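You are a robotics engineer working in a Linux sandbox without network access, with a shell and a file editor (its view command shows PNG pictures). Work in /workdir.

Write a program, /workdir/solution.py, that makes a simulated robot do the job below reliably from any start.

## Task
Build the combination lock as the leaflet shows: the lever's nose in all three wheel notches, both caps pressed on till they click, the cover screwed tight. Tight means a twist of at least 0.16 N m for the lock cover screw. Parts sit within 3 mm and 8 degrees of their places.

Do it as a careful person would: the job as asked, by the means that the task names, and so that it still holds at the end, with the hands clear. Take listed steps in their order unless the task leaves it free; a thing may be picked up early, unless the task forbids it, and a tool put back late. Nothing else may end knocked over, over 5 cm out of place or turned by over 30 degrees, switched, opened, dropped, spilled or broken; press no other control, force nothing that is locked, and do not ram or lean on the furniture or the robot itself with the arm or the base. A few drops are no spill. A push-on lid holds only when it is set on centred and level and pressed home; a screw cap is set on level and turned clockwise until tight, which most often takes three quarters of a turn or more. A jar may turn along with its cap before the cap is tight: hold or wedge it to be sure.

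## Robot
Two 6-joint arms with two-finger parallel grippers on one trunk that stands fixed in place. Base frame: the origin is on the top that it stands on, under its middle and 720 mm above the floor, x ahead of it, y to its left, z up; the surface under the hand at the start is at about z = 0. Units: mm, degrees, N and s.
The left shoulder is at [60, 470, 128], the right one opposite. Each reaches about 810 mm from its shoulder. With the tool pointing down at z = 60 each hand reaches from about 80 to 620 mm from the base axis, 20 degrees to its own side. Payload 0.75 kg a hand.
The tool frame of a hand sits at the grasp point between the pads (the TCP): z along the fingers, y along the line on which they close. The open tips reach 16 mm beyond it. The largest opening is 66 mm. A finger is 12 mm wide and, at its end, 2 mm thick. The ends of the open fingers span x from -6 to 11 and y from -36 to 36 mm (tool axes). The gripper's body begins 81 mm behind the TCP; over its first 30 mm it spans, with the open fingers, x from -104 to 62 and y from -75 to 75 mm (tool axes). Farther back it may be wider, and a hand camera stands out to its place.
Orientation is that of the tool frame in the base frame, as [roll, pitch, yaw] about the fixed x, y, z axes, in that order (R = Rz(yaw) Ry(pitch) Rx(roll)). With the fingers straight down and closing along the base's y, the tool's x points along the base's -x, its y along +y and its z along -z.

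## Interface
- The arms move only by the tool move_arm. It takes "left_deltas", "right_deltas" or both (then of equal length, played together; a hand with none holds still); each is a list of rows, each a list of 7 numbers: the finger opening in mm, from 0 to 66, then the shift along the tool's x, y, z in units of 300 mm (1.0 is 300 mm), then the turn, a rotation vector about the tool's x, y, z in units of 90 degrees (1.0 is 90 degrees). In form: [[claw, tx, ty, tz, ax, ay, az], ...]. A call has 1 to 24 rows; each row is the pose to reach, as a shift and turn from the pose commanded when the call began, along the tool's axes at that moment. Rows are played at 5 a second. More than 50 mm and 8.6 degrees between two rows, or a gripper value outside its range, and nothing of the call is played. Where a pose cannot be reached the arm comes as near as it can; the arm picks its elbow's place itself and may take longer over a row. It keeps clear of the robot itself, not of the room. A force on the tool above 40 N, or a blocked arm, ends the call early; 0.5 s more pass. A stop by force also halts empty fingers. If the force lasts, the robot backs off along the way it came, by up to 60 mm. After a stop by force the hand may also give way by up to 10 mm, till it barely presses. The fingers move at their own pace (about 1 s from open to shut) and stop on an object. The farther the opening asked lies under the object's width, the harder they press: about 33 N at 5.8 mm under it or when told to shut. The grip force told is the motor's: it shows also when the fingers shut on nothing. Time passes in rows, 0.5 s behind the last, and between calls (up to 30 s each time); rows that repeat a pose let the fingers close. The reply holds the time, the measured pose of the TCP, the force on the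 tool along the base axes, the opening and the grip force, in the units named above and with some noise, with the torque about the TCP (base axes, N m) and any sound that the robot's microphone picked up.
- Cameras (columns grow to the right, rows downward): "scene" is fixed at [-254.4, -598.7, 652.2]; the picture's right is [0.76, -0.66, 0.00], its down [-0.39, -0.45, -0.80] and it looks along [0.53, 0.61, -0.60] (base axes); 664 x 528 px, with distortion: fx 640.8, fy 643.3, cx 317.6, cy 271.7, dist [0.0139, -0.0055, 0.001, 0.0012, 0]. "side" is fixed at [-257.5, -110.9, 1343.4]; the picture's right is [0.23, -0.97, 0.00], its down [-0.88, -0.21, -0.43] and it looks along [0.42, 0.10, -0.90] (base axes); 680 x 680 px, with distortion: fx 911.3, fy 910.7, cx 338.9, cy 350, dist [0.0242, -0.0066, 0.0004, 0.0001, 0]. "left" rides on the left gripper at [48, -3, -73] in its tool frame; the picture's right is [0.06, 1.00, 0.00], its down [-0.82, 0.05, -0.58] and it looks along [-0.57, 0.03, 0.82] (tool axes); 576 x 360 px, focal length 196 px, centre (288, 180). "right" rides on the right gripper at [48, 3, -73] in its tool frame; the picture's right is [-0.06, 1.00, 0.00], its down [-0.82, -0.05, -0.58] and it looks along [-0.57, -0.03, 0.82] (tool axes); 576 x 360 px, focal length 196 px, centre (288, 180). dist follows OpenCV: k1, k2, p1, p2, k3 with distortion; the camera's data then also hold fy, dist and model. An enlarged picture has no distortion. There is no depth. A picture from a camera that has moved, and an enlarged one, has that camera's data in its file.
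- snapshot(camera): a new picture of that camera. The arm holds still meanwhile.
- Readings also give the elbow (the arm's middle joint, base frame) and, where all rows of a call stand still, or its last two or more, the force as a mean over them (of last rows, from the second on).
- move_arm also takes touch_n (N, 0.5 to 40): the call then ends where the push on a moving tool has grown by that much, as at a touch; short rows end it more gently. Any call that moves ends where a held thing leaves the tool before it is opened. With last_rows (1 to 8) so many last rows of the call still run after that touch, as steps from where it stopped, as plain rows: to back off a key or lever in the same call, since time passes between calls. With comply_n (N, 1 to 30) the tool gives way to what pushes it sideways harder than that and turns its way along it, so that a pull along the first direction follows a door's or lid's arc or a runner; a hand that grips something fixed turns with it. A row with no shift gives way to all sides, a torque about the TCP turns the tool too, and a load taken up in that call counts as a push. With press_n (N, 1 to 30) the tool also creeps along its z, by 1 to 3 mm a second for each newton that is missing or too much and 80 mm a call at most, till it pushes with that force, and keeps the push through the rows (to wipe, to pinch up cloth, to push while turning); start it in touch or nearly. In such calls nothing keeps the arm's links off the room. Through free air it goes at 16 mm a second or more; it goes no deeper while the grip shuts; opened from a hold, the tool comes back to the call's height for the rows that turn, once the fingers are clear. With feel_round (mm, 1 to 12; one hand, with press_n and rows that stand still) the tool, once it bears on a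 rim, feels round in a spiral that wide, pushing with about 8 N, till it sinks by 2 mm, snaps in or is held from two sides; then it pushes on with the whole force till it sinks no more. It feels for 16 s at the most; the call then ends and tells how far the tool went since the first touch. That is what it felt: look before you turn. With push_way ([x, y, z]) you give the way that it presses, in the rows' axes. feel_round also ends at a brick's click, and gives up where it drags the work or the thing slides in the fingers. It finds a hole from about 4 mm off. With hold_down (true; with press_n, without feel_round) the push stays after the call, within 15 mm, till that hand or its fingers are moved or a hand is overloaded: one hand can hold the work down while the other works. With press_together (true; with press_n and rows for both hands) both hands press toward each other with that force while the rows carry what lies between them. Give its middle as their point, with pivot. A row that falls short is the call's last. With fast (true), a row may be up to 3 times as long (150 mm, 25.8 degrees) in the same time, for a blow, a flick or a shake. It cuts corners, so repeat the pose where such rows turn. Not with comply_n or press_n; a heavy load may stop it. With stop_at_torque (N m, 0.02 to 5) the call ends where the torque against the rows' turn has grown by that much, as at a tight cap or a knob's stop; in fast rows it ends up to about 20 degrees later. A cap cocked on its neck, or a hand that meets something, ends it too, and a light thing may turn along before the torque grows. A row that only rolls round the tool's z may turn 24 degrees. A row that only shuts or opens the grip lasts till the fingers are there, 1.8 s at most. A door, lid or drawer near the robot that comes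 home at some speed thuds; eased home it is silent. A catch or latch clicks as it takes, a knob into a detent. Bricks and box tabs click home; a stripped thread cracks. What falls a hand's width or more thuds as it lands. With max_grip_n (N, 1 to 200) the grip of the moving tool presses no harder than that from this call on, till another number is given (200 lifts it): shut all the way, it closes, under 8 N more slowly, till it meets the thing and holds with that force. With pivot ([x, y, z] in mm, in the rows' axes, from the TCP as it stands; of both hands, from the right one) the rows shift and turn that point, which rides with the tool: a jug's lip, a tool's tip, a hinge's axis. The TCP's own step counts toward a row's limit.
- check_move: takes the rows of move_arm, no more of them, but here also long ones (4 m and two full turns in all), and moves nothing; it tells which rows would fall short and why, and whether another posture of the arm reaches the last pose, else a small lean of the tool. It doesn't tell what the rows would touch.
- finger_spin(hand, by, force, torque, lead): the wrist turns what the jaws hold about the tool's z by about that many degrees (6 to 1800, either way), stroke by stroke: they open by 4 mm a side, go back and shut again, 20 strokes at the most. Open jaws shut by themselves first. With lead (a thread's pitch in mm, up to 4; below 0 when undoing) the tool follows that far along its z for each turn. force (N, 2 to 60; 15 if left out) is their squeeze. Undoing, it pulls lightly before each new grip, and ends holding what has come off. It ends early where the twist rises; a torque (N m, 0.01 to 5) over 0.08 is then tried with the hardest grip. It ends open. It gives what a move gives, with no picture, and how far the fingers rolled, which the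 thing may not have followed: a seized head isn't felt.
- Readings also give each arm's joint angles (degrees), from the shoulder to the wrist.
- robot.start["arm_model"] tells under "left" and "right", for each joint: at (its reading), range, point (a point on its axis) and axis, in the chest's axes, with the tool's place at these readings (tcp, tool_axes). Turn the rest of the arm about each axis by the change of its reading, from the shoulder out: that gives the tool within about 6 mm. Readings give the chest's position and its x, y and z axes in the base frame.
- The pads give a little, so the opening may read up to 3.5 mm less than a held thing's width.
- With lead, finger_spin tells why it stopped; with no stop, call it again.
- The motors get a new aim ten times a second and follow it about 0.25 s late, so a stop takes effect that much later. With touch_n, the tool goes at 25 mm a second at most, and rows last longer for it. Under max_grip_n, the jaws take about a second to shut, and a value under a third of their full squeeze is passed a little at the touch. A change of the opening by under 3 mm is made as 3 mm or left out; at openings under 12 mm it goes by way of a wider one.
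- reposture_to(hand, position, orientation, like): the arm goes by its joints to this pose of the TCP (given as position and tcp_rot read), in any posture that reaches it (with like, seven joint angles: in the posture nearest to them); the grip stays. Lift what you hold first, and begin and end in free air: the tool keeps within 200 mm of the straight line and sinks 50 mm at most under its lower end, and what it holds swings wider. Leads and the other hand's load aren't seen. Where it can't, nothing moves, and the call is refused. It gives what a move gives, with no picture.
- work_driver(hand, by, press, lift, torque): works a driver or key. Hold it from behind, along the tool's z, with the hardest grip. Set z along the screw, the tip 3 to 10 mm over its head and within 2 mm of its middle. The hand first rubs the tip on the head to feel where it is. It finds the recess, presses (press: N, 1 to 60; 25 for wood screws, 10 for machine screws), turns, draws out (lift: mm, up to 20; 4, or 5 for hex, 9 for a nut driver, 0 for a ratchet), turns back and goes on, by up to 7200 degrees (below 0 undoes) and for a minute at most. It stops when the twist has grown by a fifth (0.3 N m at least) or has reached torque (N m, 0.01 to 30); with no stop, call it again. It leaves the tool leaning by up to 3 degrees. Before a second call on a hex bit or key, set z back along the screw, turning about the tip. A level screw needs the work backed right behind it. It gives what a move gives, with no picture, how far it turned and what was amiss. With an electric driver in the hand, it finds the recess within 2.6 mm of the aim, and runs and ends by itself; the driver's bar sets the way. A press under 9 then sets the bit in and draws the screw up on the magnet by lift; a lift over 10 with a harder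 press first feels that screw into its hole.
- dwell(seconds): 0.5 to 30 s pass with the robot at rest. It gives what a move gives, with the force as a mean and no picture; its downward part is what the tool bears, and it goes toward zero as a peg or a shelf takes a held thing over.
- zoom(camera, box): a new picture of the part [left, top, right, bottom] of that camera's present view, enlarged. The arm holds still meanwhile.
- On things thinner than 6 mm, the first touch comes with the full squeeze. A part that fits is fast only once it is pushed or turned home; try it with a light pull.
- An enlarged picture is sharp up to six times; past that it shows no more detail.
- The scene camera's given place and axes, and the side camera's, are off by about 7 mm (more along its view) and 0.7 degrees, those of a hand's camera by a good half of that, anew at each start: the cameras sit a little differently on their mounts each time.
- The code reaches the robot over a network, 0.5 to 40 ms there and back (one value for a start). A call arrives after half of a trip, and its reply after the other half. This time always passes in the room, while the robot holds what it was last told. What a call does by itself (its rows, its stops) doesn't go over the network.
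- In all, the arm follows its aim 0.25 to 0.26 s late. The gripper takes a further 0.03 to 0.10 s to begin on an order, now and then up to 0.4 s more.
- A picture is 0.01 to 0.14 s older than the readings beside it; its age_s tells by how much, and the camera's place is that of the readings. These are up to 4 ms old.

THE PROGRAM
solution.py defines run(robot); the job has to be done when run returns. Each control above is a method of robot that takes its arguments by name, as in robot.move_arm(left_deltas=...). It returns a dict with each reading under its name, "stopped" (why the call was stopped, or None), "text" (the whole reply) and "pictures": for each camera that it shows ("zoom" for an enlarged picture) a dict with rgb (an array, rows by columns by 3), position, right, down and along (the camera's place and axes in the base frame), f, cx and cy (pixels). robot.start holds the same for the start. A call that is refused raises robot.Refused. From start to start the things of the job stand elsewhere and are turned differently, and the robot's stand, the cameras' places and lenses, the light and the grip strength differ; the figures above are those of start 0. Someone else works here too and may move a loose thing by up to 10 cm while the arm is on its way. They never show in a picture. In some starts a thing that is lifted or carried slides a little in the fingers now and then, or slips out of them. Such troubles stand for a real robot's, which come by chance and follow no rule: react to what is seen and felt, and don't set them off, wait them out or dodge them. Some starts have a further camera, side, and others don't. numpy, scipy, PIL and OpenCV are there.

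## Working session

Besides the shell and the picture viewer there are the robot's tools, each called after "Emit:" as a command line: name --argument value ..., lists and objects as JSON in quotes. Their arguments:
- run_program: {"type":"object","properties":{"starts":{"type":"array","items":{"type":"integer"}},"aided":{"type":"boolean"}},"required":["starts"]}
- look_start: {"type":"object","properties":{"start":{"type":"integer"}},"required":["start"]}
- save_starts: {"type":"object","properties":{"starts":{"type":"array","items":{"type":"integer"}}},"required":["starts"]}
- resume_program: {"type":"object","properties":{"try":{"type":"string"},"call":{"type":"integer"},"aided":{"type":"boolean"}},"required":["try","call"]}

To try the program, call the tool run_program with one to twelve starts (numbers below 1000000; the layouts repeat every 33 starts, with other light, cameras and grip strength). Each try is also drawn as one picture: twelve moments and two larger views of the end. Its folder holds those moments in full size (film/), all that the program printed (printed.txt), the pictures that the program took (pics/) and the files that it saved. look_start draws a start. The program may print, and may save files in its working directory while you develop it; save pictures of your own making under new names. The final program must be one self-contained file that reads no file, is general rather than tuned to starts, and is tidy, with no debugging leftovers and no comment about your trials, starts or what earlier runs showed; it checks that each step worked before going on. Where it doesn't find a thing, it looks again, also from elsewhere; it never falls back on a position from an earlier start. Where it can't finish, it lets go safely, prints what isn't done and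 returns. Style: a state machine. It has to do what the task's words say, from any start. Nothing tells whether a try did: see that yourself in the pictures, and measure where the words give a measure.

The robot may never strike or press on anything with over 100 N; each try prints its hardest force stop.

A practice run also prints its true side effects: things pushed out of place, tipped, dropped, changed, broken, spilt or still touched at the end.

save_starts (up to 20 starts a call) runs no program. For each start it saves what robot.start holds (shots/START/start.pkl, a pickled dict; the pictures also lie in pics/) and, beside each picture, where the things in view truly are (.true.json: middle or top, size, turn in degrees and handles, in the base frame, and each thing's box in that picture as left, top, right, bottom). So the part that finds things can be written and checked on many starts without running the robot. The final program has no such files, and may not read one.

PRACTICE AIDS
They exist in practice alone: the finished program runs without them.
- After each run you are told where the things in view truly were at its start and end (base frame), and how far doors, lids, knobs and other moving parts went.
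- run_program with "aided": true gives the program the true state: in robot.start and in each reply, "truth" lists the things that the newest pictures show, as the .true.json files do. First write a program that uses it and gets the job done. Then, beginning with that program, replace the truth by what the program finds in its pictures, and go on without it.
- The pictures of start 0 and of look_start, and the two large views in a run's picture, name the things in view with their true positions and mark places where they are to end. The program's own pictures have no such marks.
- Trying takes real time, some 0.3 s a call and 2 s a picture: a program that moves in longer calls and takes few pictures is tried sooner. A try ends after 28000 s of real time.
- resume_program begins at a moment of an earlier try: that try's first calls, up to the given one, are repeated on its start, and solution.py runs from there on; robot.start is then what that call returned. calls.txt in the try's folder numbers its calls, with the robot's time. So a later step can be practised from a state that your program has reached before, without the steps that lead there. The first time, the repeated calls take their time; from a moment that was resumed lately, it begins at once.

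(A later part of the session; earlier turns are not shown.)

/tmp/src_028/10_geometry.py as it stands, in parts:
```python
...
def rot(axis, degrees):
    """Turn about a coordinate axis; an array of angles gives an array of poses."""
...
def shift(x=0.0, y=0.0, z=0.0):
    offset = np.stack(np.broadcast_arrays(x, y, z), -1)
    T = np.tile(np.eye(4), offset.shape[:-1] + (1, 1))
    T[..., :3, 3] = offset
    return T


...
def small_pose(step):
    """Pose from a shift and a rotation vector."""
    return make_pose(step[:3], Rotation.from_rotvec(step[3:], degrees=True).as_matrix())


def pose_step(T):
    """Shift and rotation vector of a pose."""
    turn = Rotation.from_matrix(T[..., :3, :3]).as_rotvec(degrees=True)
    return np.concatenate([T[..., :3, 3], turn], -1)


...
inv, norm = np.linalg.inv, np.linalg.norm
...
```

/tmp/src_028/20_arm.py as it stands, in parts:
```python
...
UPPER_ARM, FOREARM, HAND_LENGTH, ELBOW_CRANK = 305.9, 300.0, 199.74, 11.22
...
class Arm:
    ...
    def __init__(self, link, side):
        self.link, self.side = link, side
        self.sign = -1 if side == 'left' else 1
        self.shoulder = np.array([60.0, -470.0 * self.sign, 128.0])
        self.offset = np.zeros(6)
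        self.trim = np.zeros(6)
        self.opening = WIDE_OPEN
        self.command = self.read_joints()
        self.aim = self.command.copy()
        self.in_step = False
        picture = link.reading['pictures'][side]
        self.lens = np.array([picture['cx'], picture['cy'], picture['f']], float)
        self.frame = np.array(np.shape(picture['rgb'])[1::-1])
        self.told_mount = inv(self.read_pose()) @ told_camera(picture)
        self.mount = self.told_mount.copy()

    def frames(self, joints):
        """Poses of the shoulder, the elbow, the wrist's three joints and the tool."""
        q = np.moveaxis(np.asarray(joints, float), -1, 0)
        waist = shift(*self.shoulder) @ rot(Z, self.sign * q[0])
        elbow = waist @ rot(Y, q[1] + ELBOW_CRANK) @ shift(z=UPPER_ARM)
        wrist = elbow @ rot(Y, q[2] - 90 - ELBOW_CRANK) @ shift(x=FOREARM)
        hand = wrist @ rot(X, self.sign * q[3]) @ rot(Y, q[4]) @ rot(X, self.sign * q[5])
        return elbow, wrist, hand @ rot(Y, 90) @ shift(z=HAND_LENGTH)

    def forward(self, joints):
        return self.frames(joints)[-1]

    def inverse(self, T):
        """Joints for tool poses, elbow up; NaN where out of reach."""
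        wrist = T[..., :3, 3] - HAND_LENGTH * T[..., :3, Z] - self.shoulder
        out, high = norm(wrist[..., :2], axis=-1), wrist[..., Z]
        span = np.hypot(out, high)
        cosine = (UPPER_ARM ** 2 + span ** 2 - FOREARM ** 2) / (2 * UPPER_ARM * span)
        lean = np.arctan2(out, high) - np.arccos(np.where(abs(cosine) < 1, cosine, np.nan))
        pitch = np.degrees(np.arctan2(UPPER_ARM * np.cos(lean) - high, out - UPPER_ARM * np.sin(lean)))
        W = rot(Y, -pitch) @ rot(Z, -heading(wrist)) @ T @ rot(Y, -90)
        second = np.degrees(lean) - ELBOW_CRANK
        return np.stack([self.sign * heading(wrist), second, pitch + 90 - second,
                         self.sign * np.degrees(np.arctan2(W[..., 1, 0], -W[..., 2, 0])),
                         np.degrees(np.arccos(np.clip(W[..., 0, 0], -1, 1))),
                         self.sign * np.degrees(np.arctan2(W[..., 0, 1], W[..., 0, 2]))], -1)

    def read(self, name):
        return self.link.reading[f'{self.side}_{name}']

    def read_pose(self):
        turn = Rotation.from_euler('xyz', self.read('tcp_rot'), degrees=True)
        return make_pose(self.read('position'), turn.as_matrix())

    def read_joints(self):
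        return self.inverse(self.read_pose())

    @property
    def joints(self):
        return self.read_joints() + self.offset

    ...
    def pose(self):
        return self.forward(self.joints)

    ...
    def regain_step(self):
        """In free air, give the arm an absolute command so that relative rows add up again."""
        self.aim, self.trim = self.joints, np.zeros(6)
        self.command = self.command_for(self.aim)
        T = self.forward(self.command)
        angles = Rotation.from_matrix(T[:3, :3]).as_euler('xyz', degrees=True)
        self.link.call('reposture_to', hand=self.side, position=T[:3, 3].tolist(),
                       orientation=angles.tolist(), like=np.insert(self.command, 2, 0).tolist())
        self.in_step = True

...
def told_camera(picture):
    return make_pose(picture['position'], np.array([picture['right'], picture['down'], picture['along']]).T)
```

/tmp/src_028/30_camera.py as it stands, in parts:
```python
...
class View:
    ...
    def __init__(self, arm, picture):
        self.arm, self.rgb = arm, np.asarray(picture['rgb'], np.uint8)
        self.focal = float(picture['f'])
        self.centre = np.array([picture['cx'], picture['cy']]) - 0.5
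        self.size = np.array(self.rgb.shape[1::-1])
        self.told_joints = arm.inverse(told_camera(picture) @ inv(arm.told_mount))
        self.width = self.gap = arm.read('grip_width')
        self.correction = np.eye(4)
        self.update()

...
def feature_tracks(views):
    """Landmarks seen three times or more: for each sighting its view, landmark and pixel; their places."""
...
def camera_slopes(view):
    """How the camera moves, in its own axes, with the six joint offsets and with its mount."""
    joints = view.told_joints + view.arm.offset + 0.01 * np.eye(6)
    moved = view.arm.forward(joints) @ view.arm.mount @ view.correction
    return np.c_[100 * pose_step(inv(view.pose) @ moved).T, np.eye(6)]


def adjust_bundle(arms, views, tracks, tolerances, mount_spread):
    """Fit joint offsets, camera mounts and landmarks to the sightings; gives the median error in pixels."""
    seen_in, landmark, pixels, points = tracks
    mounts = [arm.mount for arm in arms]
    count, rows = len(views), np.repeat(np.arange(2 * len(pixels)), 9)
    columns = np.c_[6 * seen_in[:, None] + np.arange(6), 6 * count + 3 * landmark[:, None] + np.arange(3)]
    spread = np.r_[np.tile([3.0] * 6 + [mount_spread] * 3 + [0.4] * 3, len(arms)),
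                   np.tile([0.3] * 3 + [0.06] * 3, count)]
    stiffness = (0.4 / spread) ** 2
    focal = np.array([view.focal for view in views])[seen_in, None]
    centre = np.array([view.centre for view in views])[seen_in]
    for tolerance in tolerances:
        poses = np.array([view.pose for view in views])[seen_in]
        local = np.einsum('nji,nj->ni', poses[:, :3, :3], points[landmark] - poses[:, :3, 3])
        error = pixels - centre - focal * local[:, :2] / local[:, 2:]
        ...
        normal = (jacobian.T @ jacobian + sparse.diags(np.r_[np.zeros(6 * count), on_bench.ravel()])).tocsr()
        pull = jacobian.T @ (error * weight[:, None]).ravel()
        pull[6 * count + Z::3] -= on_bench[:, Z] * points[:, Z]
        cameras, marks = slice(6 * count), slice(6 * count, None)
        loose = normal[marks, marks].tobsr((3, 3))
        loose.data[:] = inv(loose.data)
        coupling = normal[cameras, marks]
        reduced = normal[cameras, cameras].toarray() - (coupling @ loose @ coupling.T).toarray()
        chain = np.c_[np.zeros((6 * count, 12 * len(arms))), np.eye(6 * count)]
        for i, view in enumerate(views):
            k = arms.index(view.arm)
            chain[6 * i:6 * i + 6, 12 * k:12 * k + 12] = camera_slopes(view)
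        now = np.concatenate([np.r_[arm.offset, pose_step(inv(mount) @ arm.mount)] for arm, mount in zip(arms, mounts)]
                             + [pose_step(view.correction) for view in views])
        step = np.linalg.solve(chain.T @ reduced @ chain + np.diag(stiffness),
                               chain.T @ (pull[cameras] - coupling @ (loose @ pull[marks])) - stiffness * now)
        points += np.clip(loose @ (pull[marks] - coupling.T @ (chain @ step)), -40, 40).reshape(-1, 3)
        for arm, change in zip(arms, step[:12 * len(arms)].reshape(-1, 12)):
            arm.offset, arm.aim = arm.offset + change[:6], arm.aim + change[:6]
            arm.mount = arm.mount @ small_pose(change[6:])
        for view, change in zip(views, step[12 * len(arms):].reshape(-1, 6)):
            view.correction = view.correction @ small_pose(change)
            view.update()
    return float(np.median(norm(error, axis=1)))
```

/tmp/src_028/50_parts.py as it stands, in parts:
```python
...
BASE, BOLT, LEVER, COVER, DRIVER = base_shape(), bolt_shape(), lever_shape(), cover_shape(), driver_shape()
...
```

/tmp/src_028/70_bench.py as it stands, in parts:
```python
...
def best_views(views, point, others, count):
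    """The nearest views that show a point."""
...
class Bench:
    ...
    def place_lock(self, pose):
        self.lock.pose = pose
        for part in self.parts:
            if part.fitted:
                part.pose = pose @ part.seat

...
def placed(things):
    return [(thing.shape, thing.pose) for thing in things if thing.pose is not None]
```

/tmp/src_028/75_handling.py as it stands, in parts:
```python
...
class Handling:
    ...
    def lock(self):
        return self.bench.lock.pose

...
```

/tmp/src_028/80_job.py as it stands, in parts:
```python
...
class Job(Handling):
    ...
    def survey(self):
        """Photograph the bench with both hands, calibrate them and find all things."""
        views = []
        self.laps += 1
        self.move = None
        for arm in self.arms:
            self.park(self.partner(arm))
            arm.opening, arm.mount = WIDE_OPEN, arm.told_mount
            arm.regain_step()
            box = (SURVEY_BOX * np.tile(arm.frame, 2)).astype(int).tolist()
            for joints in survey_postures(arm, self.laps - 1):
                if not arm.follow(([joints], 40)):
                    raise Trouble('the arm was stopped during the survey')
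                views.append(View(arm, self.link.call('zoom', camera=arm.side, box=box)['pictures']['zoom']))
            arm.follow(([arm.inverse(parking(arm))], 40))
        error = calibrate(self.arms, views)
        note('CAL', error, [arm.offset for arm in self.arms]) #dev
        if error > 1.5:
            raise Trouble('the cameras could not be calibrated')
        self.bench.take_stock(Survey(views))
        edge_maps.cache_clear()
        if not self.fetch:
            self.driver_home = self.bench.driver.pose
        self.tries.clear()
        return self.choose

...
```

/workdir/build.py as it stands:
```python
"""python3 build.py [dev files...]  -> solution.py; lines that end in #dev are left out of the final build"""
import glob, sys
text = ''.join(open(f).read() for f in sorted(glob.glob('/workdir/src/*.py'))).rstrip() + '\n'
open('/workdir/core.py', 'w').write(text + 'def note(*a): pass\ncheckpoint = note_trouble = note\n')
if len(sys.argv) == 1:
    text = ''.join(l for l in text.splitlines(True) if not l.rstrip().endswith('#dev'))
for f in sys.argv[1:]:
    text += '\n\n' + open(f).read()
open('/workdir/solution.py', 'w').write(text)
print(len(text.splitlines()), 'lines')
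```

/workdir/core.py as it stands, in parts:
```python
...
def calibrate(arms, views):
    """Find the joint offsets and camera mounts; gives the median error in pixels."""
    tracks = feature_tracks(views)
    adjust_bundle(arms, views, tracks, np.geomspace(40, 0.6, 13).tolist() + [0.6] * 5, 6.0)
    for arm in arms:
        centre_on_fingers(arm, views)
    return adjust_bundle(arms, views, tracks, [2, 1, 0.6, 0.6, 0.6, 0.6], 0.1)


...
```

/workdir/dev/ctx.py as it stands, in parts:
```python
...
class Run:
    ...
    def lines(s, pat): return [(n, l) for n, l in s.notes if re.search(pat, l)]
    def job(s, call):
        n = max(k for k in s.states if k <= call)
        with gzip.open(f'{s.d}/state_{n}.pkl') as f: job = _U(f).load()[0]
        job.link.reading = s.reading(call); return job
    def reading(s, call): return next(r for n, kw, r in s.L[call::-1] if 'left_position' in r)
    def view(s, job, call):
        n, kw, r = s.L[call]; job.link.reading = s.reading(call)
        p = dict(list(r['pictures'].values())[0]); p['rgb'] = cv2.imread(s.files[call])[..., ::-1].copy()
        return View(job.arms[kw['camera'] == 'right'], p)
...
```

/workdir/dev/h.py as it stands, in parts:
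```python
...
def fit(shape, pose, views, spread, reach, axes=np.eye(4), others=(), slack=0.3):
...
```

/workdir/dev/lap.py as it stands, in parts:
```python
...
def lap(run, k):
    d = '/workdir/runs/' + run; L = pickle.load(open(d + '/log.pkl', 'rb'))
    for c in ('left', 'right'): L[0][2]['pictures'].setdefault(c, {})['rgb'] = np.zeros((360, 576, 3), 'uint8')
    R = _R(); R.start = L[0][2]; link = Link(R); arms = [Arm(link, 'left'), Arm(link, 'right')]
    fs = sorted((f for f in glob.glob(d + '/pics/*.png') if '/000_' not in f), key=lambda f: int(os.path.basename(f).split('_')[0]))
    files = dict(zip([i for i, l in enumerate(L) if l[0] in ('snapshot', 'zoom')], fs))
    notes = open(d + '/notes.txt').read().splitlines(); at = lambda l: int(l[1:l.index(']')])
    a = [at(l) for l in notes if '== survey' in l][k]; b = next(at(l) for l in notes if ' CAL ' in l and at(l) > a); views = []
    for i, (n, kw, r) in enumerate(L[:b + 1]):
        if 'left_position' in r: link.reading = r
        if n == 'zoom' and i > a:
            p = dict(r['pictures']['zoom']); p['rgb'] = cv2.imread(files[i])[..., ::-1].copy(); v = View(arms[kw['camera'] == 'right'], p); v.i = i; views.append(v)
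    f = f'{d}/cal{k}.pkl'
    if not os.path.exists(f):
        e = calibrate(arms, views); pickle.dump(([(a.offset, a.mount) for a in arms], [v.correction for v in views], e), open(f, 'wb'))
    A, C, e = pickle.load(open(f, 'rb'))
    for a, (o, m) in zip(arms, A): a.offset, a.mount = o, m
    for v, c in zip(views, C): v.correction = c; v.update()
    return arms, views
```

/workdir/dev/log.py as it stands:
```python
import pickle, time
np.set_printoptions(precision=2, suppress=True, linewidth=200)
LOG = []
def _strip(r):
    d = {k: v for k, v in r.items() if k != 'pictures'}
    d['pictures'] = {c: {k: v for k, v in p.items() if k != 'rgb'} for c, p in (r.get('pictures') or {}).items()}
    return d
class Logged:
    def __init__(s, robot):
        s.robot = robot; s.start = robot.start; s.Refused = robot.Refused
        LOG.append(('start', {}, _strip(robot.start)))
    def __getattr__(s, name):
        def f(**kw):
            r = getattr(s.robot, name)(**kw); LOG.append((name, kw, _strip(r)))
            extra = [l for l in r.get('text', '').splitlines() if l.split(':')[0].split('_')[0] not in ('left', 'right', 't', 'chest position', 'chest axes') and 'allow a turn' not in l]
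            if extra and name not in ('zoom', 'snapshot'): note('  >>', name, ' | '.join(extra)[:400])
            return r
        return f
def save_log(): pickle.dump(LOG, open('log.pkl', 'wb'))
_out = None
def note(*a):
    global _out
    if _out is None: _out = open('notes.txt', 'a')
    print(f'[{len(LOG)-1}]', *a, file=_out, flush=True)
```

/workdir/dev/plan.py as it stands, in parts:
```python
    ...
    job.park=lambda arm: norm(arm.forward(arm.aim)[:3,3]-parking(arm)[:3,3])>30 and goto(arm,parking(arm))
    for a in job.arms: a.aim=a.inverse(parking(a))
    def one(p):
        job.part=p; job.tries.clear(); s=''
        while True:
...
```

```bash
cd /workdir && python3 - <<'E'
from dev.ed import sub
sub('src/20_arm.py',
("        self.offset = np.zeros(6)\n", "        self.stand = shift(*self.shoulder)      # where the shoulder truly is\n        self.offset = np.zeros(6)\n"),
("        self.command = self.read_joints()\n", "        self.command = self.told_joints(self.read_pose())\n"),
("waist = shift(*self.shoulder) @ rot(Z, self.sign * q[0])", "waist = self.stand @ rot(Z, self.sign * q[0])"),
("        wrist = T[..., :3, 3] - HAND_LENGTH * T[..., :3, Z] - self.shoulder\n", "        T = inv(self.stand) @ T\n        wrist = T[..., :3, 3] - HAND_LENGTH * T[..., :3, Z]\n"),
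("""    def read_joints(self):
        return self.inverse(self.read_pose())
""", """    def told_joints(self, T):
        \"\"\"The joint readings that go with a tool pose as the robot tells it.\"\"\"
        return self.inverse(self.stand @ shift(*-self.shoulder) @ T)
"""),
("return self.read_joints() + self.offset", "return self.told_joints(self.read_pose()) + self.offset"),
("        T = self.forward(self.command)\n        angles", "        T = shift(*self.shoulder) @ inv(self.stand) @ self.forward(self.command)\n        angles"))
sub('src/30_camera.py',
("arm.inverse(told_camera(picture) @ inv(arm.told_mount))", "arm.told_joints(told_camera(picture) @ inv(arm.told_mount))"),
('''with the six joint offsets and with its mount."""
    joints = view.told_joints + view.arm.offset + 0.01 * np.eye(6)
    moved = view.arm.forward(joints) @ view.arm.mount @ view.correction
''', '''with the six joint offsets, the arm's stand and its own mount."""
    arm, steps = view.arm, 0.01 * np.eye(6)
    moved = np.vstack([arm.forward(view.told_joints + arm.offset + steps) @ arm.mount @ view.correction,
                       [arm.stand @ small_pose(step) @ inv(arm.stand) @ view.pose for step in steps]])
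'''),
("Fit joint offsets, camera mounts and landmarks", "Fit joint offsets, stands, camera mounts and landmarks"),
("np.tile([3.0] * 6 + [mount_spread] * 3", "np.tile([3.0] * 6 + [2, 2, 1.5, 0.3, 0.3, 0.01] + [mount_spread] * 3"),
("np.zeros((6 * count, 12 * len(arms)))", "np.zeros((6 * count, 18 * len(arms)))"),
("12 * k:12 * k + 12]", "18 * k:18 * k + 18]"),
("""        now = np.concatenate([np.r_[arm.offset, pose_step(inv(mount) @ arm.mount)] for arm, mount in zip(arms, mounts)]
                             + [pose_step(view.correction) for view in views])
""", """        now = np.concatenate([np.r_[arm.offset, pose_step(shift(*-arm.shoulder) @ arm.stand), pose_step(inv(mount) @ arm.mount)]
                              for arm, mount in zip(arms, mounts)] + [pose_step(view.correction) for view in views])
"""),
("step[:12 * len(arms)].reshape(-1, 12)", "step[:18 * len(arms)].reshape(-1, 18)"),
("            arm.mount = arm.mount @ small_pose(change[6:])\n", "            arm.stand, arm.mount = arm.stand @ small_pose(change[6:12]), arm.mount @ small_pose(change[12:])\n"),
("step[12 * len(arms):]", "step[18 * len(arms):]"))
sub('src/80_job.py', ("[arm.offset for arm in self.arms]) #dev", "[arm.offset for arm in self.arms], [pose_step(shift(*-arm.shoulder) @ arm.stand) for arm in self.arms]) #dev"))
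sub('dev/lap.py', ("cal{k}.pkl", "calb{k}.pkl"), ("(a.offset, a.mount) for", "(a.offset, a.mount, a.stand) for"), ("for a, (o, m) in zip(arms, A): a.offset, a.mount = o, m", "for a, (o, m, st) in zip(arms, A): a.offset, a.mount, a.stand = o, m, st"))
sub('dev/ctx.py', ("        job.link.reading = s.reading(call); return job", "        for a in job.arms:\n            if not hasattr(a, 'stand'): a.stand = shift(*a.shoulder)\n        job.link.reading = s.reading(call); return job"))
E
grep -n "read_joints" src/* dev/*.py | head; python3 build.py dev/log.py dev/h.py
cat > /tmp/z2.py <<'E'
from dev.ctx import *
from dev.lap import lap
for s in sys.argv[1:]:
    R=Run('028_start'+s); out=[]; arms,views=lap('028_start'+s,0)
    L=R.job(95).lock; sv=best_views(views,L[:3,3],[],8); L0=fit(BASE,L,sv,(3,3,3,.01,.01,1),4).pose
    for n,l in R.lines(r'fit \d+ BASE')[:30:2]:
        job=R.job(n)
        for a,b in zip(job.arms,arms): a.offset,a.mount,a.stand=b.offset,b.mount,b.stand
        vs=[R.view(job,n),R.view(job,n-1)]; held=job.arm.read('grip_width')<job.move.width+2 
        if held: vs[1].gap=job.move.width+2
        job.bench.place_lock(L0)
        part=job.part; part.pose=job.arm.pose@job.held if held and job.held is not None else job.lock@job.seat if not held else job.arm.pose@inv(job.move.grip)
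        others=job.others+placed([part])
        f=fit(BASE,L0,vs,(3,3,3,.002,.002,.6),3.,others=others,slack=.05)
        out.append(job.arm.side[0]+','.join('%.1f'%x for x in f.pose[:3,3]-L0[:3,3]*(1,1,0))+f'({f.score*100:.0f})')
    print(s,'z0 %.1f'%L0[2,3],[pose_step(shift(*-a.shoulder)@a.stand).round(1).tolist()[:5] for a in arms],' '.join(out),flush=True)
E
./py -W ignore /tmp/z2.py 3 9 8 20 > /tmp/o1.txt 2>&1 & ./py -W ignore /tmp/z2.py 1 16 19 22; wait; cat /tmp/o1.txt
```

```text
2278 lines
1 z0 -0.7 [[0.0, 2.9, -0.2, -0.1, 0.3], [-0.0, -2.9, -0.0, 0.2, -0.2]] l0.2,0.0,-1.0(68) l0.1,0.1,-0.9(64) l0.3,0.1,-1.1(67) l-0.1,0.1,-1.1(67) l0.1,-0.4,-1.1(66) l0.2,0.0,-1.1(66) l0.0,-0.1,-1.0(68) l0.3,-0.1,-1.5(68) r-0.3,0.1,-0.7(71) l-0.1,-0.1,-1.2(67) r0.0,0.0,-0.8(69) r0.1,-0.0,-0.6(71) r0.1,0.0,-0.6(70) r-0.2,0.0,-0.6(70) r0.0,0.0,-0.8(70)
3 z0 -0.3 [[-0.0, -4.4, -0.0, 0.4, -0.6], [0.0, 4.4, -2.7, -0.2, 0.3]] l-0.4,-0.2,-0.4(70) l-0.3,0.0,-0.3(69) l-0.4,-0.2,-0.4(67) l-0.1,-0.2,0.0(69) l-0.3,-0.1,-0.4(63) l-0.3,-0.0,-0.6(70) l-0.2,-0.4,-0.3(69) l-0.3,-0.2,-0.3(69) l-0.2,-0.2,-0.3(68) l-0.3,-0.0,-0.1(70) l-0.2,-0.5,-0.5(68) l-0.3,-0.2,-0.6(70) r0.1,-0.6,0.1(70) r0.1,-0.5,0.1(70) r0.2,-0.5,0.0(70)
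9 z0 -3.0 [[0.0, -1.1, 1.8, 0.3, 0.5], [-0.0, 1.1, -3.3, 0.1, 0.2]] l0.0,0.2,-3.1(64) l-0.1,0.1,-3.2(63) l-0.0,0.4,-3.2(65) l-0.0,0.2,-3.5(66) l-0.0,0.1,-3.2(64) l-0.2,0.3,-3.3(65) l0.1,0.4,-3.2(64) r0.2,0.3,-2.5(63) r-0.0,0.3,-2.4(59) r0.7,-0.1,-2.9(63) r-0.0,-0.6,-2.8(62) r-0.4,-0.6,-2.7(62) r-0.2,-0.5,-2.7(63) r-0.3,-0.4,-2.7(60) r0.1,0.4,-2.6(60)
8 z0 -0.5 [[0.0, 1.3, -0.2, -0.1, 0.0], [-0.0, -1.3, -0.7, 0.0, 0.1]] l0.1,-0.3,-1.1(68) l0.2,-0.4,-1.1(66) l0.4,-0.6,-0.6(68) l0.2,-0.4,-0.8(66) l0.1,-0.3,-1.1(66) l0.3,-0.5,-1.0(68) l0.4,-0.6,-0.8(68) r0.5,-0.2,-0.7(70) r0.3,-0.2,-0.6(72) r0.0,0.2,-0.6(68) r-0.0,-0.0,-0.7(71) r0.3,-0.2,-0.6(71) r-0.1,-0.2,-0.7(69) r-0.0,0.0,-0.7(67) r0.1,0.2,-0.7(65)
Traceback (most recent call last):
  File "/tmp/z2.py", line 9, in <module>
    vs=[R.view(job,n),R.view(job,n-1)]; held=job.arm.read('grip_width')<job.move.width+2
                      ~~~~~~^^^^^^^^^
  File "/workdir/dev/ctx.py", line 24, in view
    p = dict(list(r['pictures'].values())[0]); p['rgb'] = cv2.imread(s.files[call])[..., ::-1].copy()
             ~~~~~~~~~~~~~~~~~~~~~~~~~~~~^^^
IndexError: list index out of rangeTraceback (most recent call last):
  File "/tmp/z2.py", line 9, in <module>
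    vs=[R.view(job,n),R.view(job,n-1)]; held=job.arm.read('grip_width')<job.move.width+2
                      ~~~~~~^^^^^^^^^
  File "/workdir/dev/ctx.py", line 24, in view
    p = dict(list(r['pictures'].values())[0]); p['rgb'] = cv2.imread(s.files[call])[..., ::-1].copy()
             ~~~~~~~~~~~~~~~~~~~~~~~~~~~~^^^
IndexError: list index out of range
```

```bash
cd /workdir && cat > /tmp/f7.py <<'E'
from dev.lap import *
arms,views=lap('028_start9',0); tracks=feature_tracks(views)
tr=(*tracks[:3],tracks[3].copy()); print(adjust_bundle(arms,views,tr,[10,5,2,1,.6,.6,.6],.1)); P=tr[3]
print([pose_step(shift(*-a.shoulder)@a.stand) for a in arms])
im=np.zeros((600,1100,3),'uint8')
for p in P:
    c=cv2.applyColorMap(np.uint8([[np.clip(128+p[2]*16,0,255)]]),cv2.COLORMAP_JET)[0,0].tolist(); cv2.circle(im,(int(600-p[1]),int(600-p[0])),2,c,-1)
cv2.imwrite('/tmp/m.png',im); print(np.histogram(P[:,2],np.arange(-8,14,1))[0])
E
./py -W ignore /tmp/f7.py
```

```text
0.38037552818475207
[array([ 0.12, -0.82, -1.97, -0.06,  1.48,  0.  ]), array([ 0.1 ,  0.84, -4.52, -0.12,  1.09, -0.  ])]
[25 27 23 26 12 16  9 32 40  7  4  8  6  7  5  4  6  7 10 16  8]
```

View /tmp/m.png

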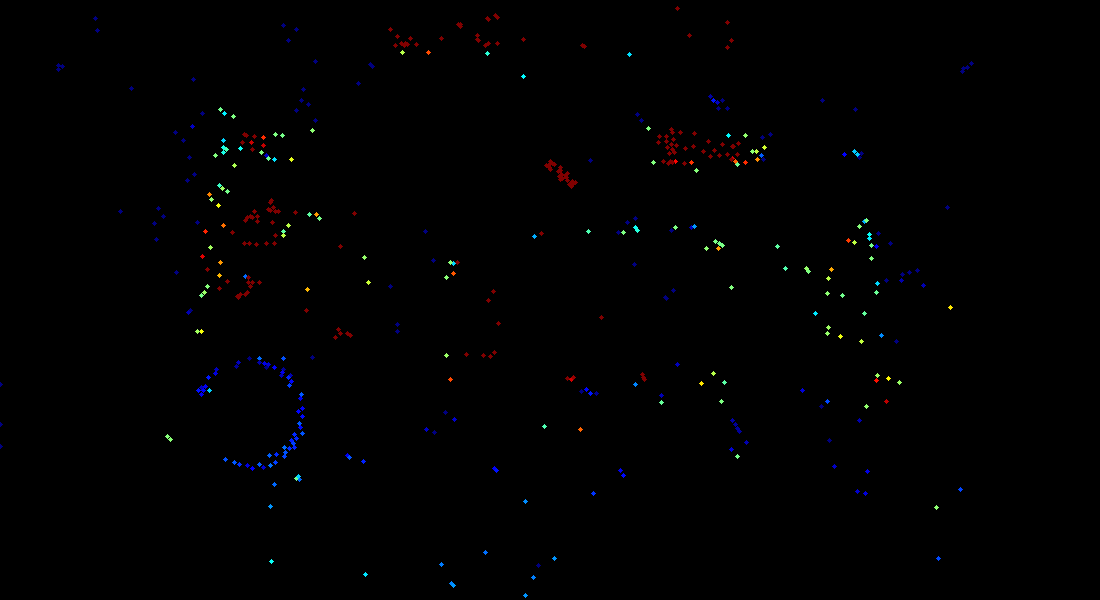

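```bash
cd /workdir && python3 - <<'E'
from dev.ed import sub
sub('src/30_camera.py',
("def adjust_bundle(arms, views, tracks, tolerances, mount_spread):", "def adjust_bundle(arms, views, tracks, tolerances, stand_spread, mount_spread):"),
("np.tile([3.0] * 6 + [2, 2, 1.5, 0.3, 0.3, 0.01] + [mount_spread] * 3 + [0.4] * 3, len(arms))", "np.tile(np.r_[[3.0] * 6, stand_spread, [mount_spread] * 3, [0.4] * 3], len(arms))"),
("+ [0.6] * 5, 6.0)", "+ [0.6] * 3, [0.01] * 6, 6.0)"),
("[2, 1, 0.6, 0.6, 0.6, 0.6], 0.1)", "[2, 1.4, 1] + [0.6] * 5, [2, 2, 1.2, 0.25, 0.25, 0.01], 0.1)"))
E
python3 build.py dev/log.py dev/h.py; rm runs/028*/calb*.pkl; sed -i "s/vs=\[R.view(job,n),R.view(job,n-1)\]/vs=[R.view(job,n),R.view(job,n-1 if n-1 in R.files else n)]/" /tmp/z2.py
./py -W ignore /tmp/z2.py 3 9 8 20 > /tmp/o1.txt 2>&1 & ./py -W ignore /tmp/z2.py 1 16 19 22 | cut -c1-420; wait; cut -c1-420 /tmp/o1.txt
```

```text
2278 lines
1 z0 -0.7 [[0.0, 2.9, -0.2, -0.1, 0.3], [-0.0, -2.9, -0.0, 0.2, -0.2]] l0.2,0.0,-1.0(68) l0.1,0.1,-0.9(64) l0.3,0.1,-1.1(67) l-0.1,0.1,-1.1(67) l0.1,-0.4,-1.1(66) l0.2,0.0,-1.1(66) l0.0,-0.1,-1.0(68) l0.3,-0.1,-1.5(68) r-0.3,0.1,-0.7(71) l-0.1,-0.1,-1.2(67) r0.0,0.0,-0.8(69) r0.1,-0.0,-0.6(71) r0.1,0.0,-0.6(70) r-0.2,0.0,-0.6(70) r0.0,0.0,-0.8(70)
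16 z0 -0.6 [[-0.0, -1.2, 0.7, 0.1, -0.1], [0.0, 1.2, -0.1, -0.2, -0.0]] l-0.1,0.1,-0.4(63) l0.0,-0.1,-0.6(61) l-0.4,0.1,-0.6(65) l-0.0,0.1,-0.5(62) l0.2,0.2,-0.9(62) l-0.1,0.1,-0.4(64) l-0.0,0.2,-0.5(63) l0.1,0.1,-0.7(66) l-0.1,0.2,-0.8(70) l0.2,0.2,-0.5(68) l-0.1,0.1,-0.7(65) l0.2,0.3,-0.7(64) l0.2,0.4,-0.8(66) l-0.2,0.0,-0.6(68)
19 z0 -6.3 [[-0.1, -1.9, 2.6, 0.7, 1.2], [0.2, 1.9, -4.1, 0.3, 1.2]] l-0.3,-0.2,-7.4(53) l0.0,0.1,-7.4(49) l0.1,-0.2,-7.4(51) l-0.0,-0.1,-7.3(49) l-0.1,0.1,-7.5(49) l-0.0,0.2,-7.7(53) l-0.1,0.1,-7.2(52) r-0.4,0.8,-7.2(49) r-0.9,0.9,-6.2(51) r-1.3,0.6,-7.2(45) r-0.8,0.0,-6.3(51) l-0.3,0.2,-6.7(56) r-0.9,1.1,-6.0(45) l1.2,-0.1,-7.1(69) l-0.7,0.0,-7.6(80)
22 z0 -0.7 [[-0.0, -0.6, 0.3, 0.1, 0.2], [0.0, 0.6, -0.3, 0.1, 0.7]] l-0.2,-0.1,-0.8(67) l-0.1,-0.2,-1.0(65) l-0.3,-0.1,-1.0(67) l-0.2,-0.3,-1.0(67) l-0.4,-0.0,-0.8(68) l-0.2,-0.1,-1.0(66) l-0.2,-0.1,-1.2(66) r-0.6,0.1,-1.0(70) r-0.4,0.0,-1.1(67) r0.0,0.2,-0.9(70) r-0.2,0.2,-0.8(70) r-0.6,0.3,-1.3(71) r-0.7,0.0,-1.2(68) r-0.7,-0.0,-1.4(65) l0.1,0.0,-1.1(68)
3 z0 -0.3 [[-0.0, -4.4, -0.0, 0.4, -0.6], [0.0, 4.4, -2.7, -0.2, 0.3]] l-0.4,-0.2,-0.4(70) l-0.3,0.0,-0.3(69) l-0.4,-0.2,-0.4(67) l-0.1,-0.2,0.0(69) l-0.3,-0.1,-0.4(63) l-0.3,-0.0,-0.6(70) l-0.2,-0.4,-0.3(69) l-0.3,-0.2,-0.3(69) l-0.2,-0.2,-0.3(68) l-0.3,-0.0,-0.1(70) l-0.2,-0.5,-0.5(68) l-0.3,-0.2,-0.6(70) r0.1,-0.6,0.1(70) r0.1,-0.5,0.1(70) r0.2,-0.5,0.0(70)
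9 z0 -3.0 [[0.0, -1.1, 1.8, 0.3, 0.5], [-0.0, 1.1, -3.3, 0.1, 0.2]] l0.0,0.2,-3.1(64) l-0.1,0.1,-3.2(63) l-0.0,0.4,-3.2(65) l-0.0,0.2,-3.5(66) l-0.0,0.1,-3.2(64) l-0.2,0.3,-3.3(65) l0.1,0.4,-3.2(64) r0.2,0.3,-2.5(63) r-0.0,0.3,-2.4(59) r0.7,-0.1,-2.9(63) r-0.0,-0.6,-2.8(62) r-0.4,-0.6,-2.7(62) r-0.2,-0.5,-2.7(63) r-0.3,-0.4,-2.7(60) r0.1,0.4,-2.6(60)
8 z0 -0.5 [[0.0, 1.3, -0.2, -0.1, 0.0], [-0.0, -1.3, -0.7, 0.0, 0.1]] l0.1,-0.3,-1.1(68) l0.2,-0.4,-1.1(66) l0.4,-0.6,-0.6(68) l0.2,-0.4,-0.8(66) l0.1,-0.3,-1.1(66) l0.3,-0.5,-1.0(68) l0.4,-0.6,-0.8(68) r0.5,-0.2,-0.7(70) r0.3,-0.2,-0.6(72) r0.0,0.2,-0.6(68) r-0.0,-0.0,-0.7(71) r0.3,-0.2,-0.6(71) r-0.1,-0.2,-0.7(69) r-0.0,0.0,-0.7(67) r0.1,0.2,-0.7(65)
20 z0 -0.3 [[0.0, 1.0, -0.2, -0.0, 0.3], [-0.0, -1.0, 0.1, 0.0, -0.1]] l0.1,0.2,-0.6(64) l0.0,-0.1,-0.6(64) l-0.1,-0.0,-1.0(61) l0.1,0.0,-0.8(67) l0.0,-0.0,-0.5(66) l-0.1,0.1,-0.8(67) l-0.1,0.1,-0.6(67) l-0.1,-0.0,-0.5(68) r-0.4,0.1,-0.6(66) l-0.0,0.1,-0.6(69) r0.0,0.5,-0.7(69) r0.1,0.5,-0.5(67) r0.8,-0.5,-0.5(68) r0.3,-0.1,-0.5(66)Traceback (most recent call last):
  File "<stdin>", line 2, in <module>
  File "/workdir/dev/ed.py", line 4, in sub
    assert a in s,(f,a); s=s.replace(a,b)
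           ^^^^^^
AssertionError: ('src/30_camera.py', '+ [0.6] * 5, 6.0)')
```

```bash
cd /workdir && python3 - <<'E'
from dev.ed import sub
sub('src/30_camera.py',
("def adjust_bundle(arms, views, tracks, tolerances, mount_spread):", "def adjust_bundle(arms, views, tracks, tolerances, stand_spread, mount_spread):"),
("np.tile([3.0] * 6 + [2, 2, 1.5, 0.3, 0.3, 0.01] + [mount_spread] * 3 + [0.4] * 3, len(arms))", "np.tile(np.r_[[3.0] * 6, stand_spread, [mount_spread] * 3, [0.4] * 3], len(arms))"),
("[0.6] * 5, 6.0)", "[0.6] * 3, [2, 2] + [0.01] * 4, 6.0)"),
("[2, 1, 0.6, 0.6, 0.6, 0.6], 0.1)", "[1.5, 1] + [0.6] * 6, [2, 2, 1.2, 0.25, 0.25, 0.01], 0.1)"))
E
python3 build.py dev/log.py dev/h.py; grep -n "adjust_bundle" src/*; rm runs/028*/calb*.pkl; sed -i "s/\[:30:2\]/[:30:4]/" /tmp/z2.py
./py -W ignore /tmp/z2.py 3 9 8 20 > /tmp/o1.txt 2>&1 & ./py -W ignore /tmp/z2.py 1 16 19 22 | cut -c1-420; wait; cut -c1-420 /tmp/o1.txt
```

```text
2278 lines
src/30_camera.py:128:def adjust_bundle(arms, views, tracks, tolerances, mount_spread):
src/40_shape.py:235:    adjust_bundle(arms, views, tracks, np.geomspace(40, 0.6, 13).tolist() + [0.6] * 5, 6.0)
src/40_shape.py:238:    return adjust_bundle(arms, views, tracks, [2, 1, 0.6, 0.6, 0.6, 0.6], 0.1)
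1 z0 -0.7 [[0.0, 2.9, -0.2, -0.1, 0.3], [-0.0, -2.9, -0.0, 0.2, -0.2]] l0.2,0.0,-1.0(68) l0.3,0.1,-1.1(67) l0.1,-0.4,-1.1(66) l0.0,-0.1,-1.0(68) r-0.3,0.1,-0.7(71) r0.0,0.0,-0.8(69) r0.1,0.0,-0.6(70) r0.0,0.0,-0.8(70)
16 z0 -0.6 [[-0.0, -1.2, 0.7, 0.1, -0.1], [0.0, 1.2, -0.1, -0.2, -0.0]] l-0.1,0.1,-0.4(63) l-0.4,0.1,-0.6(65) l0.2,0.2,-0.9(62) l-0.0,0.2,-0.5(63) l-0.1,0.2,-0.8(70) l-0.1,0.1,-0.7(65) l0.2,0.4,-0.8(66)
19 z0 -6.3 [[-0.1, -1.9, 2.6, 0.7, 1.2], [0.2, 1.9, -4.1, 0.3, 1.2]] l-0.3,-0.2,-7.4(53) l0.1,-0.2,-7.4(51) l-0.1,0.1,-7.5(49) l-0.1,0.1,-7.2(52) r-0.9,0.9,-6.2(51) r-0.8,0.0,-6.3(51) r-0.9,1.1,-6.0(45) l-0.7,0.0,-7.6(80)
22 z0 -0.7 [[-0.0, -0.6, 0.3, 0.1, 0.2], [0.0, 0.6, -0.3, 0.1, 0.7]] l-0.2,-0.1,-0.8(67) l-0.3,-0.1,-1.0(67) l-0.4,-0.0,-0.8(68) l-0.2,-0.1,-1.2(66) r-0.4,0.0,-1.1(67) r-0.2,0.2,-0.8(70) r-0.7,0.0,-1.2(68) l0.1,0.0,-1.1(68)
3 z0 -0.3 [[-0.0, -4.4, -0.0, 0.4, -0.6], [0.0, 4.4, -2.7, -0.2, 0.3]] l-0.4,-0.2,-0.4(70) l-0.4,-0.2,-0.4(67) l-0.3,-0.1,-0.4(63) l-0.2,-0.4,-0.3(69) l-0.2,-0.2,-0.3(68) l-0.2,-0.5,-0.5(68) r0.1,-0.6,0.1(70) r0.2,-0.5,0.0(70)
9 z0 -3.0 [[0.0, -1.1, 1.8, 0.3, 0.5], [-0.0, 1.1, -3.3, 0.1, 0.2]] l0.0,0.2,-3.1(64) l-0.0,0.4,-3.2(65) l-0.0,0.1,-3.2(64) l0.1,0.4,-3.2(64) r-0.0,0.3,-2.4(59) r-0.0,-0.6,-2.8(62) r-0.2,-0.5,-2.7(63) r0.1,0.4,-2.6(60)
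8 z0 -0.5 [[0.0, 1.3, -0.2, -0.1, 0.0], [-0.0, -1.3, -0.7, 0.0, 0.1]] l0.1,-0.3,-1.1(68) l0.4,-0.6,-0.6(68) l0.1,-0.3,-1.1(66) l0.4,-0.6,-0.8(68) r0.3,-0.2,-0.6(72) r-0.0,-0.0,-0.7(71) r-0.1,-0.2,-0.7(69) r0.1,0.2,-0.7(65)
20 z0 -0.3 [[0.0, 1.0, -0.2, -0.0, 0.3], [-0.0, -1.0, 0.1, 0.0, -0.1]] l0.1,0.2,-0.6(64) l-0.1,-0.0,-1.0(61) l0.0,-0.0,-0.5(66) l-0.1,0.1,-0.6(67) r-0.4,0.1,-0.6(66) r0.0,0.5,-0.7(69) r0.8,-0.5,-0.5(68)Traceback (most recent call last):
  File "<stdin>", line 2, in <module>
  File "/workdir/dev/ed.py", line 4, in sub
    assert a in s,(f,a); s=s.replace(a,b)
           ^^^^^^
AssertionError: ('src/30_camera.py', '[0.6] * 5, 6.0)')
```

```bash
cd /workdir && python3 - <<'E' &&
from dev.ed import sub
sub('src/30_camera.py',
("def adjust_bundle(arms, views, tracks, tolerances, mount_spread):", "def adjust_bundle(arms, views, tracks, tolerances, stand_spread, mount_spread):"),
("np.tile([3.0] * 6 + [2, 2, 1.5, 0.3, 0.3, 0.01] + [mount_spread] * 3 + [0.4] * 3, len(arms))", "np.tile(np.r_[[3.0] * 6, stand_spread, [mount_spread] * 3, [0.4] * 3], len(arms))"))
sub('src/40_shape.py', ("[0.6] * 5, 6.0)", "[0.6] * 3, [2, 2] + [0.01] * 4, 6.0)"),
("[2, 1, 0.6, 0.6, 0.6, 0.6], 0.1)", "[1.5, 1] + [0.6] * 6, [2, 2, 1.2, 0.25, 0.25, 0.01], 0.1)"))
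E
python3 build.py dev/log.py dev/h.py && rm runs/028*/calb*.pkl && sed -i "s/\[:30:4\]/[:30:7]/" /tmp/z2.py && (./py -W ignore /tmp/z2.py 3 9 8 20 > /tmp/o1.txt 2>&1 & ./py -W ignore /tmp/z2.py 1 16 19 22 | cut -c1-420; wait; cut -c1-420 /tmp/o1.txt)
```

```text
2278 lines
1 z0 -0.6 [[0.0, 2.9, -0.2, -0.1, 0.3], [-0.0, -2.9, -0.0, 0.2, -0.2]] l0.2,0.0,-1.0(68) l0.1,-0.1,-1.2(66) l0.3,-0.1,-1.5(68) r-0.2,0.0,-0.7(68) r0.0,0.1,-0.8(70)
16 z0 -0.6 [[-0.0, -1.2, 0.7, 0.1, -0.1], [0.0, 1.2, -0.1, -0.2, -0.0]] l-0.1,0.1,-0.4(63) l-0.1,0.1,-0.2(62) l0.1,0.1,-0.7(66) l0.1,0.3,-0.5(63)
19 z0 -0.8 [[0.0, -1.7, 0.2, 0.3, 0.0], [-0.0, 1.7, 0.1, -0.0, -0.0]] l-0.2,0.1,-0.7(66) l0.1,0.6,-0.8(63) r-0.4,1.0,-0.2(64) l0.2,0.1,-0.9(64) l0.0,0.1,-0.7(83)
22 z0 -0.6 [[-0.0, -0.6, 0.3, 0.1, 0.2], [0.0, 0.6, -0.3, 0.1, 0.7]] l-0.2,-0.1,-0.8(67) l-0.3,0.0,-0.8(66) r-0.6,0.1,-1.0(70) r-0.1,0.3,-1.1(72) l0.1,0.0,-1.0(68)
3 z0 -0.3 [[-0.0, -4.3, -0.0, 0.4, -0.6], [0.0, 4.4, -2.4, -0.2, 0.3]] l-0.4,-0.2,-0.3(70) l-0.1,-0.1,-0.3(68) l-0.3,-0.2,-0.3(69) l-0.2,0.1,-0.0(68) r0.2,-0.5,0.0(71)
9 z0 -0.8 [[0.0, -1.0, 0.8, -0.0, 0.3], [-0.0, 1.0, 0.4, -0.1, -0.1]] l0.1,0.3,-1.0(66) l0.1,0.1,-1.4(66) r0.3,0.3,-0.4(60) r0.0,-0.5,-0.7(66) r0.1,0.5,-0.2(59)
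8 z0 -0.5 [[0.0, 1.3, -0.2, -0.1, 0.0], [-0.0, -1.3, -0.6, 0.0, 0.1]] l0.1,-0.3,-1.2(68) l0.3,-0.3,-0.6(67) r0.5,-0.2,-0.7(70) r-0.0,-0.1,-0.5(69) r0.1,0.2,-0.7(65)
20 z0 -0.3 [[0.0, 1.0, -0.2, -0.0, 0.3], [-0.0, -1.0, 0.1, 0.0, -0.1]] l0.1,0.2,-0.6(64) l-0.0,0.2,-0.4(66) l-0.1,-0.0,-0.6(68) r-0.1,0.6,-0.8(66)
```

```bash
cd /workdir; awk '/== plan cover/{f=1} /== survey/{if(f)exit} f' runs/028_start3/notes.txt | grep -v "hue\|RSS\| land \|== enter\|== align\|== grasp\|== plan" | cut -c1-130 | head -90 | sed 's/  */ /g' | awk '/wiggle/{printf "w%s ", substr($6,1,4); next} 1'
```

```text
[813] PLAN cover left 3.2 final tilts [9, 10] [ 47. 37. 63. -9. 83. -70.] [59. 29. 73. 9. 83. 58.] pt [-8.66 0. 78.74]
[814] == preview cover call 814 t 1447.1 real 2130 cpu 215
[817] fit 214 BASE [-0.12 -0.66 0. -0. 0. -0.2 ] score 0.34 n 402
[817] == approach cover call 817 t 1452.0 real 2135 cpu 216
[820] fit 215 COVER [-0.34 -0.22 0.52 0.03 0.1 -0.13] score 0.63 n 200
[820] AT cover 0.63 200
[822] grip 27.7 31.3 miss [ 0.34 0. -0.52]
[827] fit 216 COVER [ 0.2 -0.06 0.55 -0.09 -0.38 -0.13] score 0.62 n 189
[827] fit 217 COVER [ 0.72 -0.04 -2.17 -0.11 -0.24 -0.11] score 0.60 n 189
[827] fit 218 COVER [ 1.7 -0.02 -1. 0.05 2.47 -0.41] score 0.35 n 189
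[827] HELD [ 0.47 -0.13 0.56 -0.09 -0.38 -0.13] [0.62, 0.6, 0.35]
[832] push 54.0 0 [-1.14 -0.41 3.81] [3.7, -6.1, 5.8] 27.9
[832] == peck cover call 832 t 1482.4 real 2179 cpu 216
[834] fit 219 COVER [-1.68 0.25 0.04 -0.52 -3.93 -2.05] score 0.59 n 186
[834] fit 220 COVER [-0.06 0.02 -0.57 -0.09 -0.92 -1.51] score 0.39 n 187
[834] fit 221 COVER [ 0.45 0.01 -0.72 0.08 1.1 -2.11] score 0.38 n 189
[834] HELD [ 1.02 -0.21 0.23 -0.52 -3.93 -2.05] [0.59, 0.39, 0.38]
[834] PECK [ 1.3 -0. ]
[839] push 54.0 0 [-2.97 -1.36 2.93] [4.0, -9.3, 7.1] 27.7
[839] == insert cover call 839 t 1493.0 real 2198 cpu 216
[840] push 49.0 0 [-4.66 -2.43 7.02] [3.2, -7.1, 11.1] 27.9
[841] push 49.0 4 [-5.48 -2.41 6.87] [2.2, -6.0, 13.6] 28.1
w4.92 w5.48 w4.89 w4.99 w4.57 w4.61 w-5.3 [849] push 49.9 0 [ 3.29 2.96 -0.26] [-4.7, 10.6, -5.0] 27.7
[850] push 41.0 0 [ 2.99 3.24 -1.86] [2.3, -0.6, 0.1] 27.7
[851] push 33.0 0 [3.32 3.23 0.25] [0.6, 0.9, 0.6] 27.7
[852] push 25.0 0 [3.44 3.1 3.54] [0.6, 0.7, 4.7] 27.7
[853] push 25.0 4 [5.45 3.75 1.2 ] [4.8, -2.1, 9.7] 27.5
[854] push 17.0 0 [5.44 3.96 8.69] [2.7, 0.6, 13.7] 27.5
[855] push 17.0 4 [5.65 4.73 6.91] [2.4, 1.9, 15.6] 27.7
w4.89 w0.15 [858] push 17.9 0 [ 4.64 2.57 -2.26] [5.8, -6.9, -2.7] 27.5
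[859] push 9.0 0 [3.1 2.19 0.25] [1.7, -1.1, 1.6] 27.5
[860] push 0.0 0 [1.96 1.81 7.5 ] [1.9, -0.7, 12.5] 27.7
[861] push 0.0 4 [1.74 1.82 7.27] [1.7, -0.5, 14.5] 27.7
w6.01 w2.97 w2.90 w2.31 [866] push 1.3 0 [2.08 4.18 2.25] [-5.8, 12.4, -2.1] 27.7
[868] == inspect cover call 868 t 1527.3 real 2301 cpu 216
[870] fit 222 BASE [ 0.11 -2.63 0. -0. 0. -0.19] score 0.77 n 95
[870] fit 223 COVER [ 0.22 -0.15 -1.43 0.97 0.94 0. ] score 0.22 n 198
[870] fit 224 COVER [ 0.73 0.08 0.27 -0.56 2.09 0.21] score 0.31 n 197
[870] fit 225 COVER [-0.18 -0.13 -1.78 -1.66 0.11 -1.41] score 0.19 n 196
[870] SEATED cover [ 0.31 -0.7 4.3 -2.09 -0.56 0.21] [0.22, 0.31, 0.19]
[870] PLAN cover left 3.2 final tilts [8, 10] [ 67. 29. 72. -7. 83. -67.] [ 68. 29. 74. -9. 82. -66.] pt [-8.66 0. 78.7
[870] == preview cover call 870 t 1527.3 real 2303 cpu 217
[874] fit 226 BASE [ 0. 0.69 0. 0. 0. -0.01] score 0.02 n 40
[874] == approach cover call 874 t 1536.5 real 2311 cpu 217
[877] fit 227 COVER [ 0.7 -2.17 -0.69 0. -0.07 -0.01] score 0.32 n 221
[877] AT cover 0.32 221
[877] == look_closer cover call 877 t 1539.9 real 2315 cpu 218
[884] CLOSER cover [275. 46.] 3 0.59 [275.11 53.18 26.74 -0.2 -0.12 -89.72]
[884] PLAN cover left 3.2 final tilts [10, 10] [58. 28. 74. 9. 83. 57.] [59. 30. 72. 9. 84. 58.] pt [-8.66 0. 78.74]
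[884] == preview cover call 884 t 1558.0 real 2334 cpu 220
[887] fit 228 BASE [-0.13 -0.4 -0. -0. 0. 0.04] score 0.73 n 89
[887] == approach cover call 887 t 1565.0 real 2341 cpu 220
[890] fit 229 COVER [-0.33 -0.05 -0.22 -0.04 -0.08 -0.24] score 0.71 n 198
[890] AT cover 0.71 198
[893] grip 27.7 30.9 miss [-0.24 0. -0.22]
[897] fit 230 COVER [ 0.17 -0.14 0.45 0.08 0.11 0.03] score 0.61 n 188
[897] fit 231 COVER [ 0.62 -0.12 -2.21 0.04 0.19 0.06] score 0.59 n 188
[897] fit 232 COVER [ 1.66 -0.03 -1.1 0.08 3.03 -0.27] score 0.34 n 189
[897] HELD [ 0.09 -0.08 0.45 0.08 0.11 0.03] [0.61, 0.59, 0.34]
[899] push 54.0 0 [-3.78 -1.79 1.87] [3.9, -10.2, 7.1] 27.7
[899] == insert cover call 899 t 1583.8 real 2365 cpu 221
[900] push 47.9 0 [-6.39 -3.04 5.3 ] [3.4, -9.5, 9.4] 27.9
[901] push 47.9 4 [-6.99 -3.23 4.5 ] [1.5, -4.4, 10.0] 28.1
w4.42 w5.33 w4.76 w5.01 w4.73 w4.83 w3.82 w5.82 [911] == inspect cover call 911 t 1598.4 real 2404 cpu 221
[913] fit 233 BASE [ 0.24 -1.3 0. -0. 0. 0.04] score 0.50 n 272
[913] fit 234 COVER [-0.03 0.03 0.28 -0.42 -0.19 0.54] score 0.05 n 214
[913] fit 235 COVER [ 0.02 -0.35 2.64 0.47 0.25 0.17] score 0.11 n 210
[913] fit 236 COVER [0.07 0.09 0.01 0.33 0.21 0.13] score 0.11 n 208
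[913] SEATED cover [ 0.03 -0.16 6.64 -0.25 0.47 0.17] [0.05, 0.11, 0.11]
```

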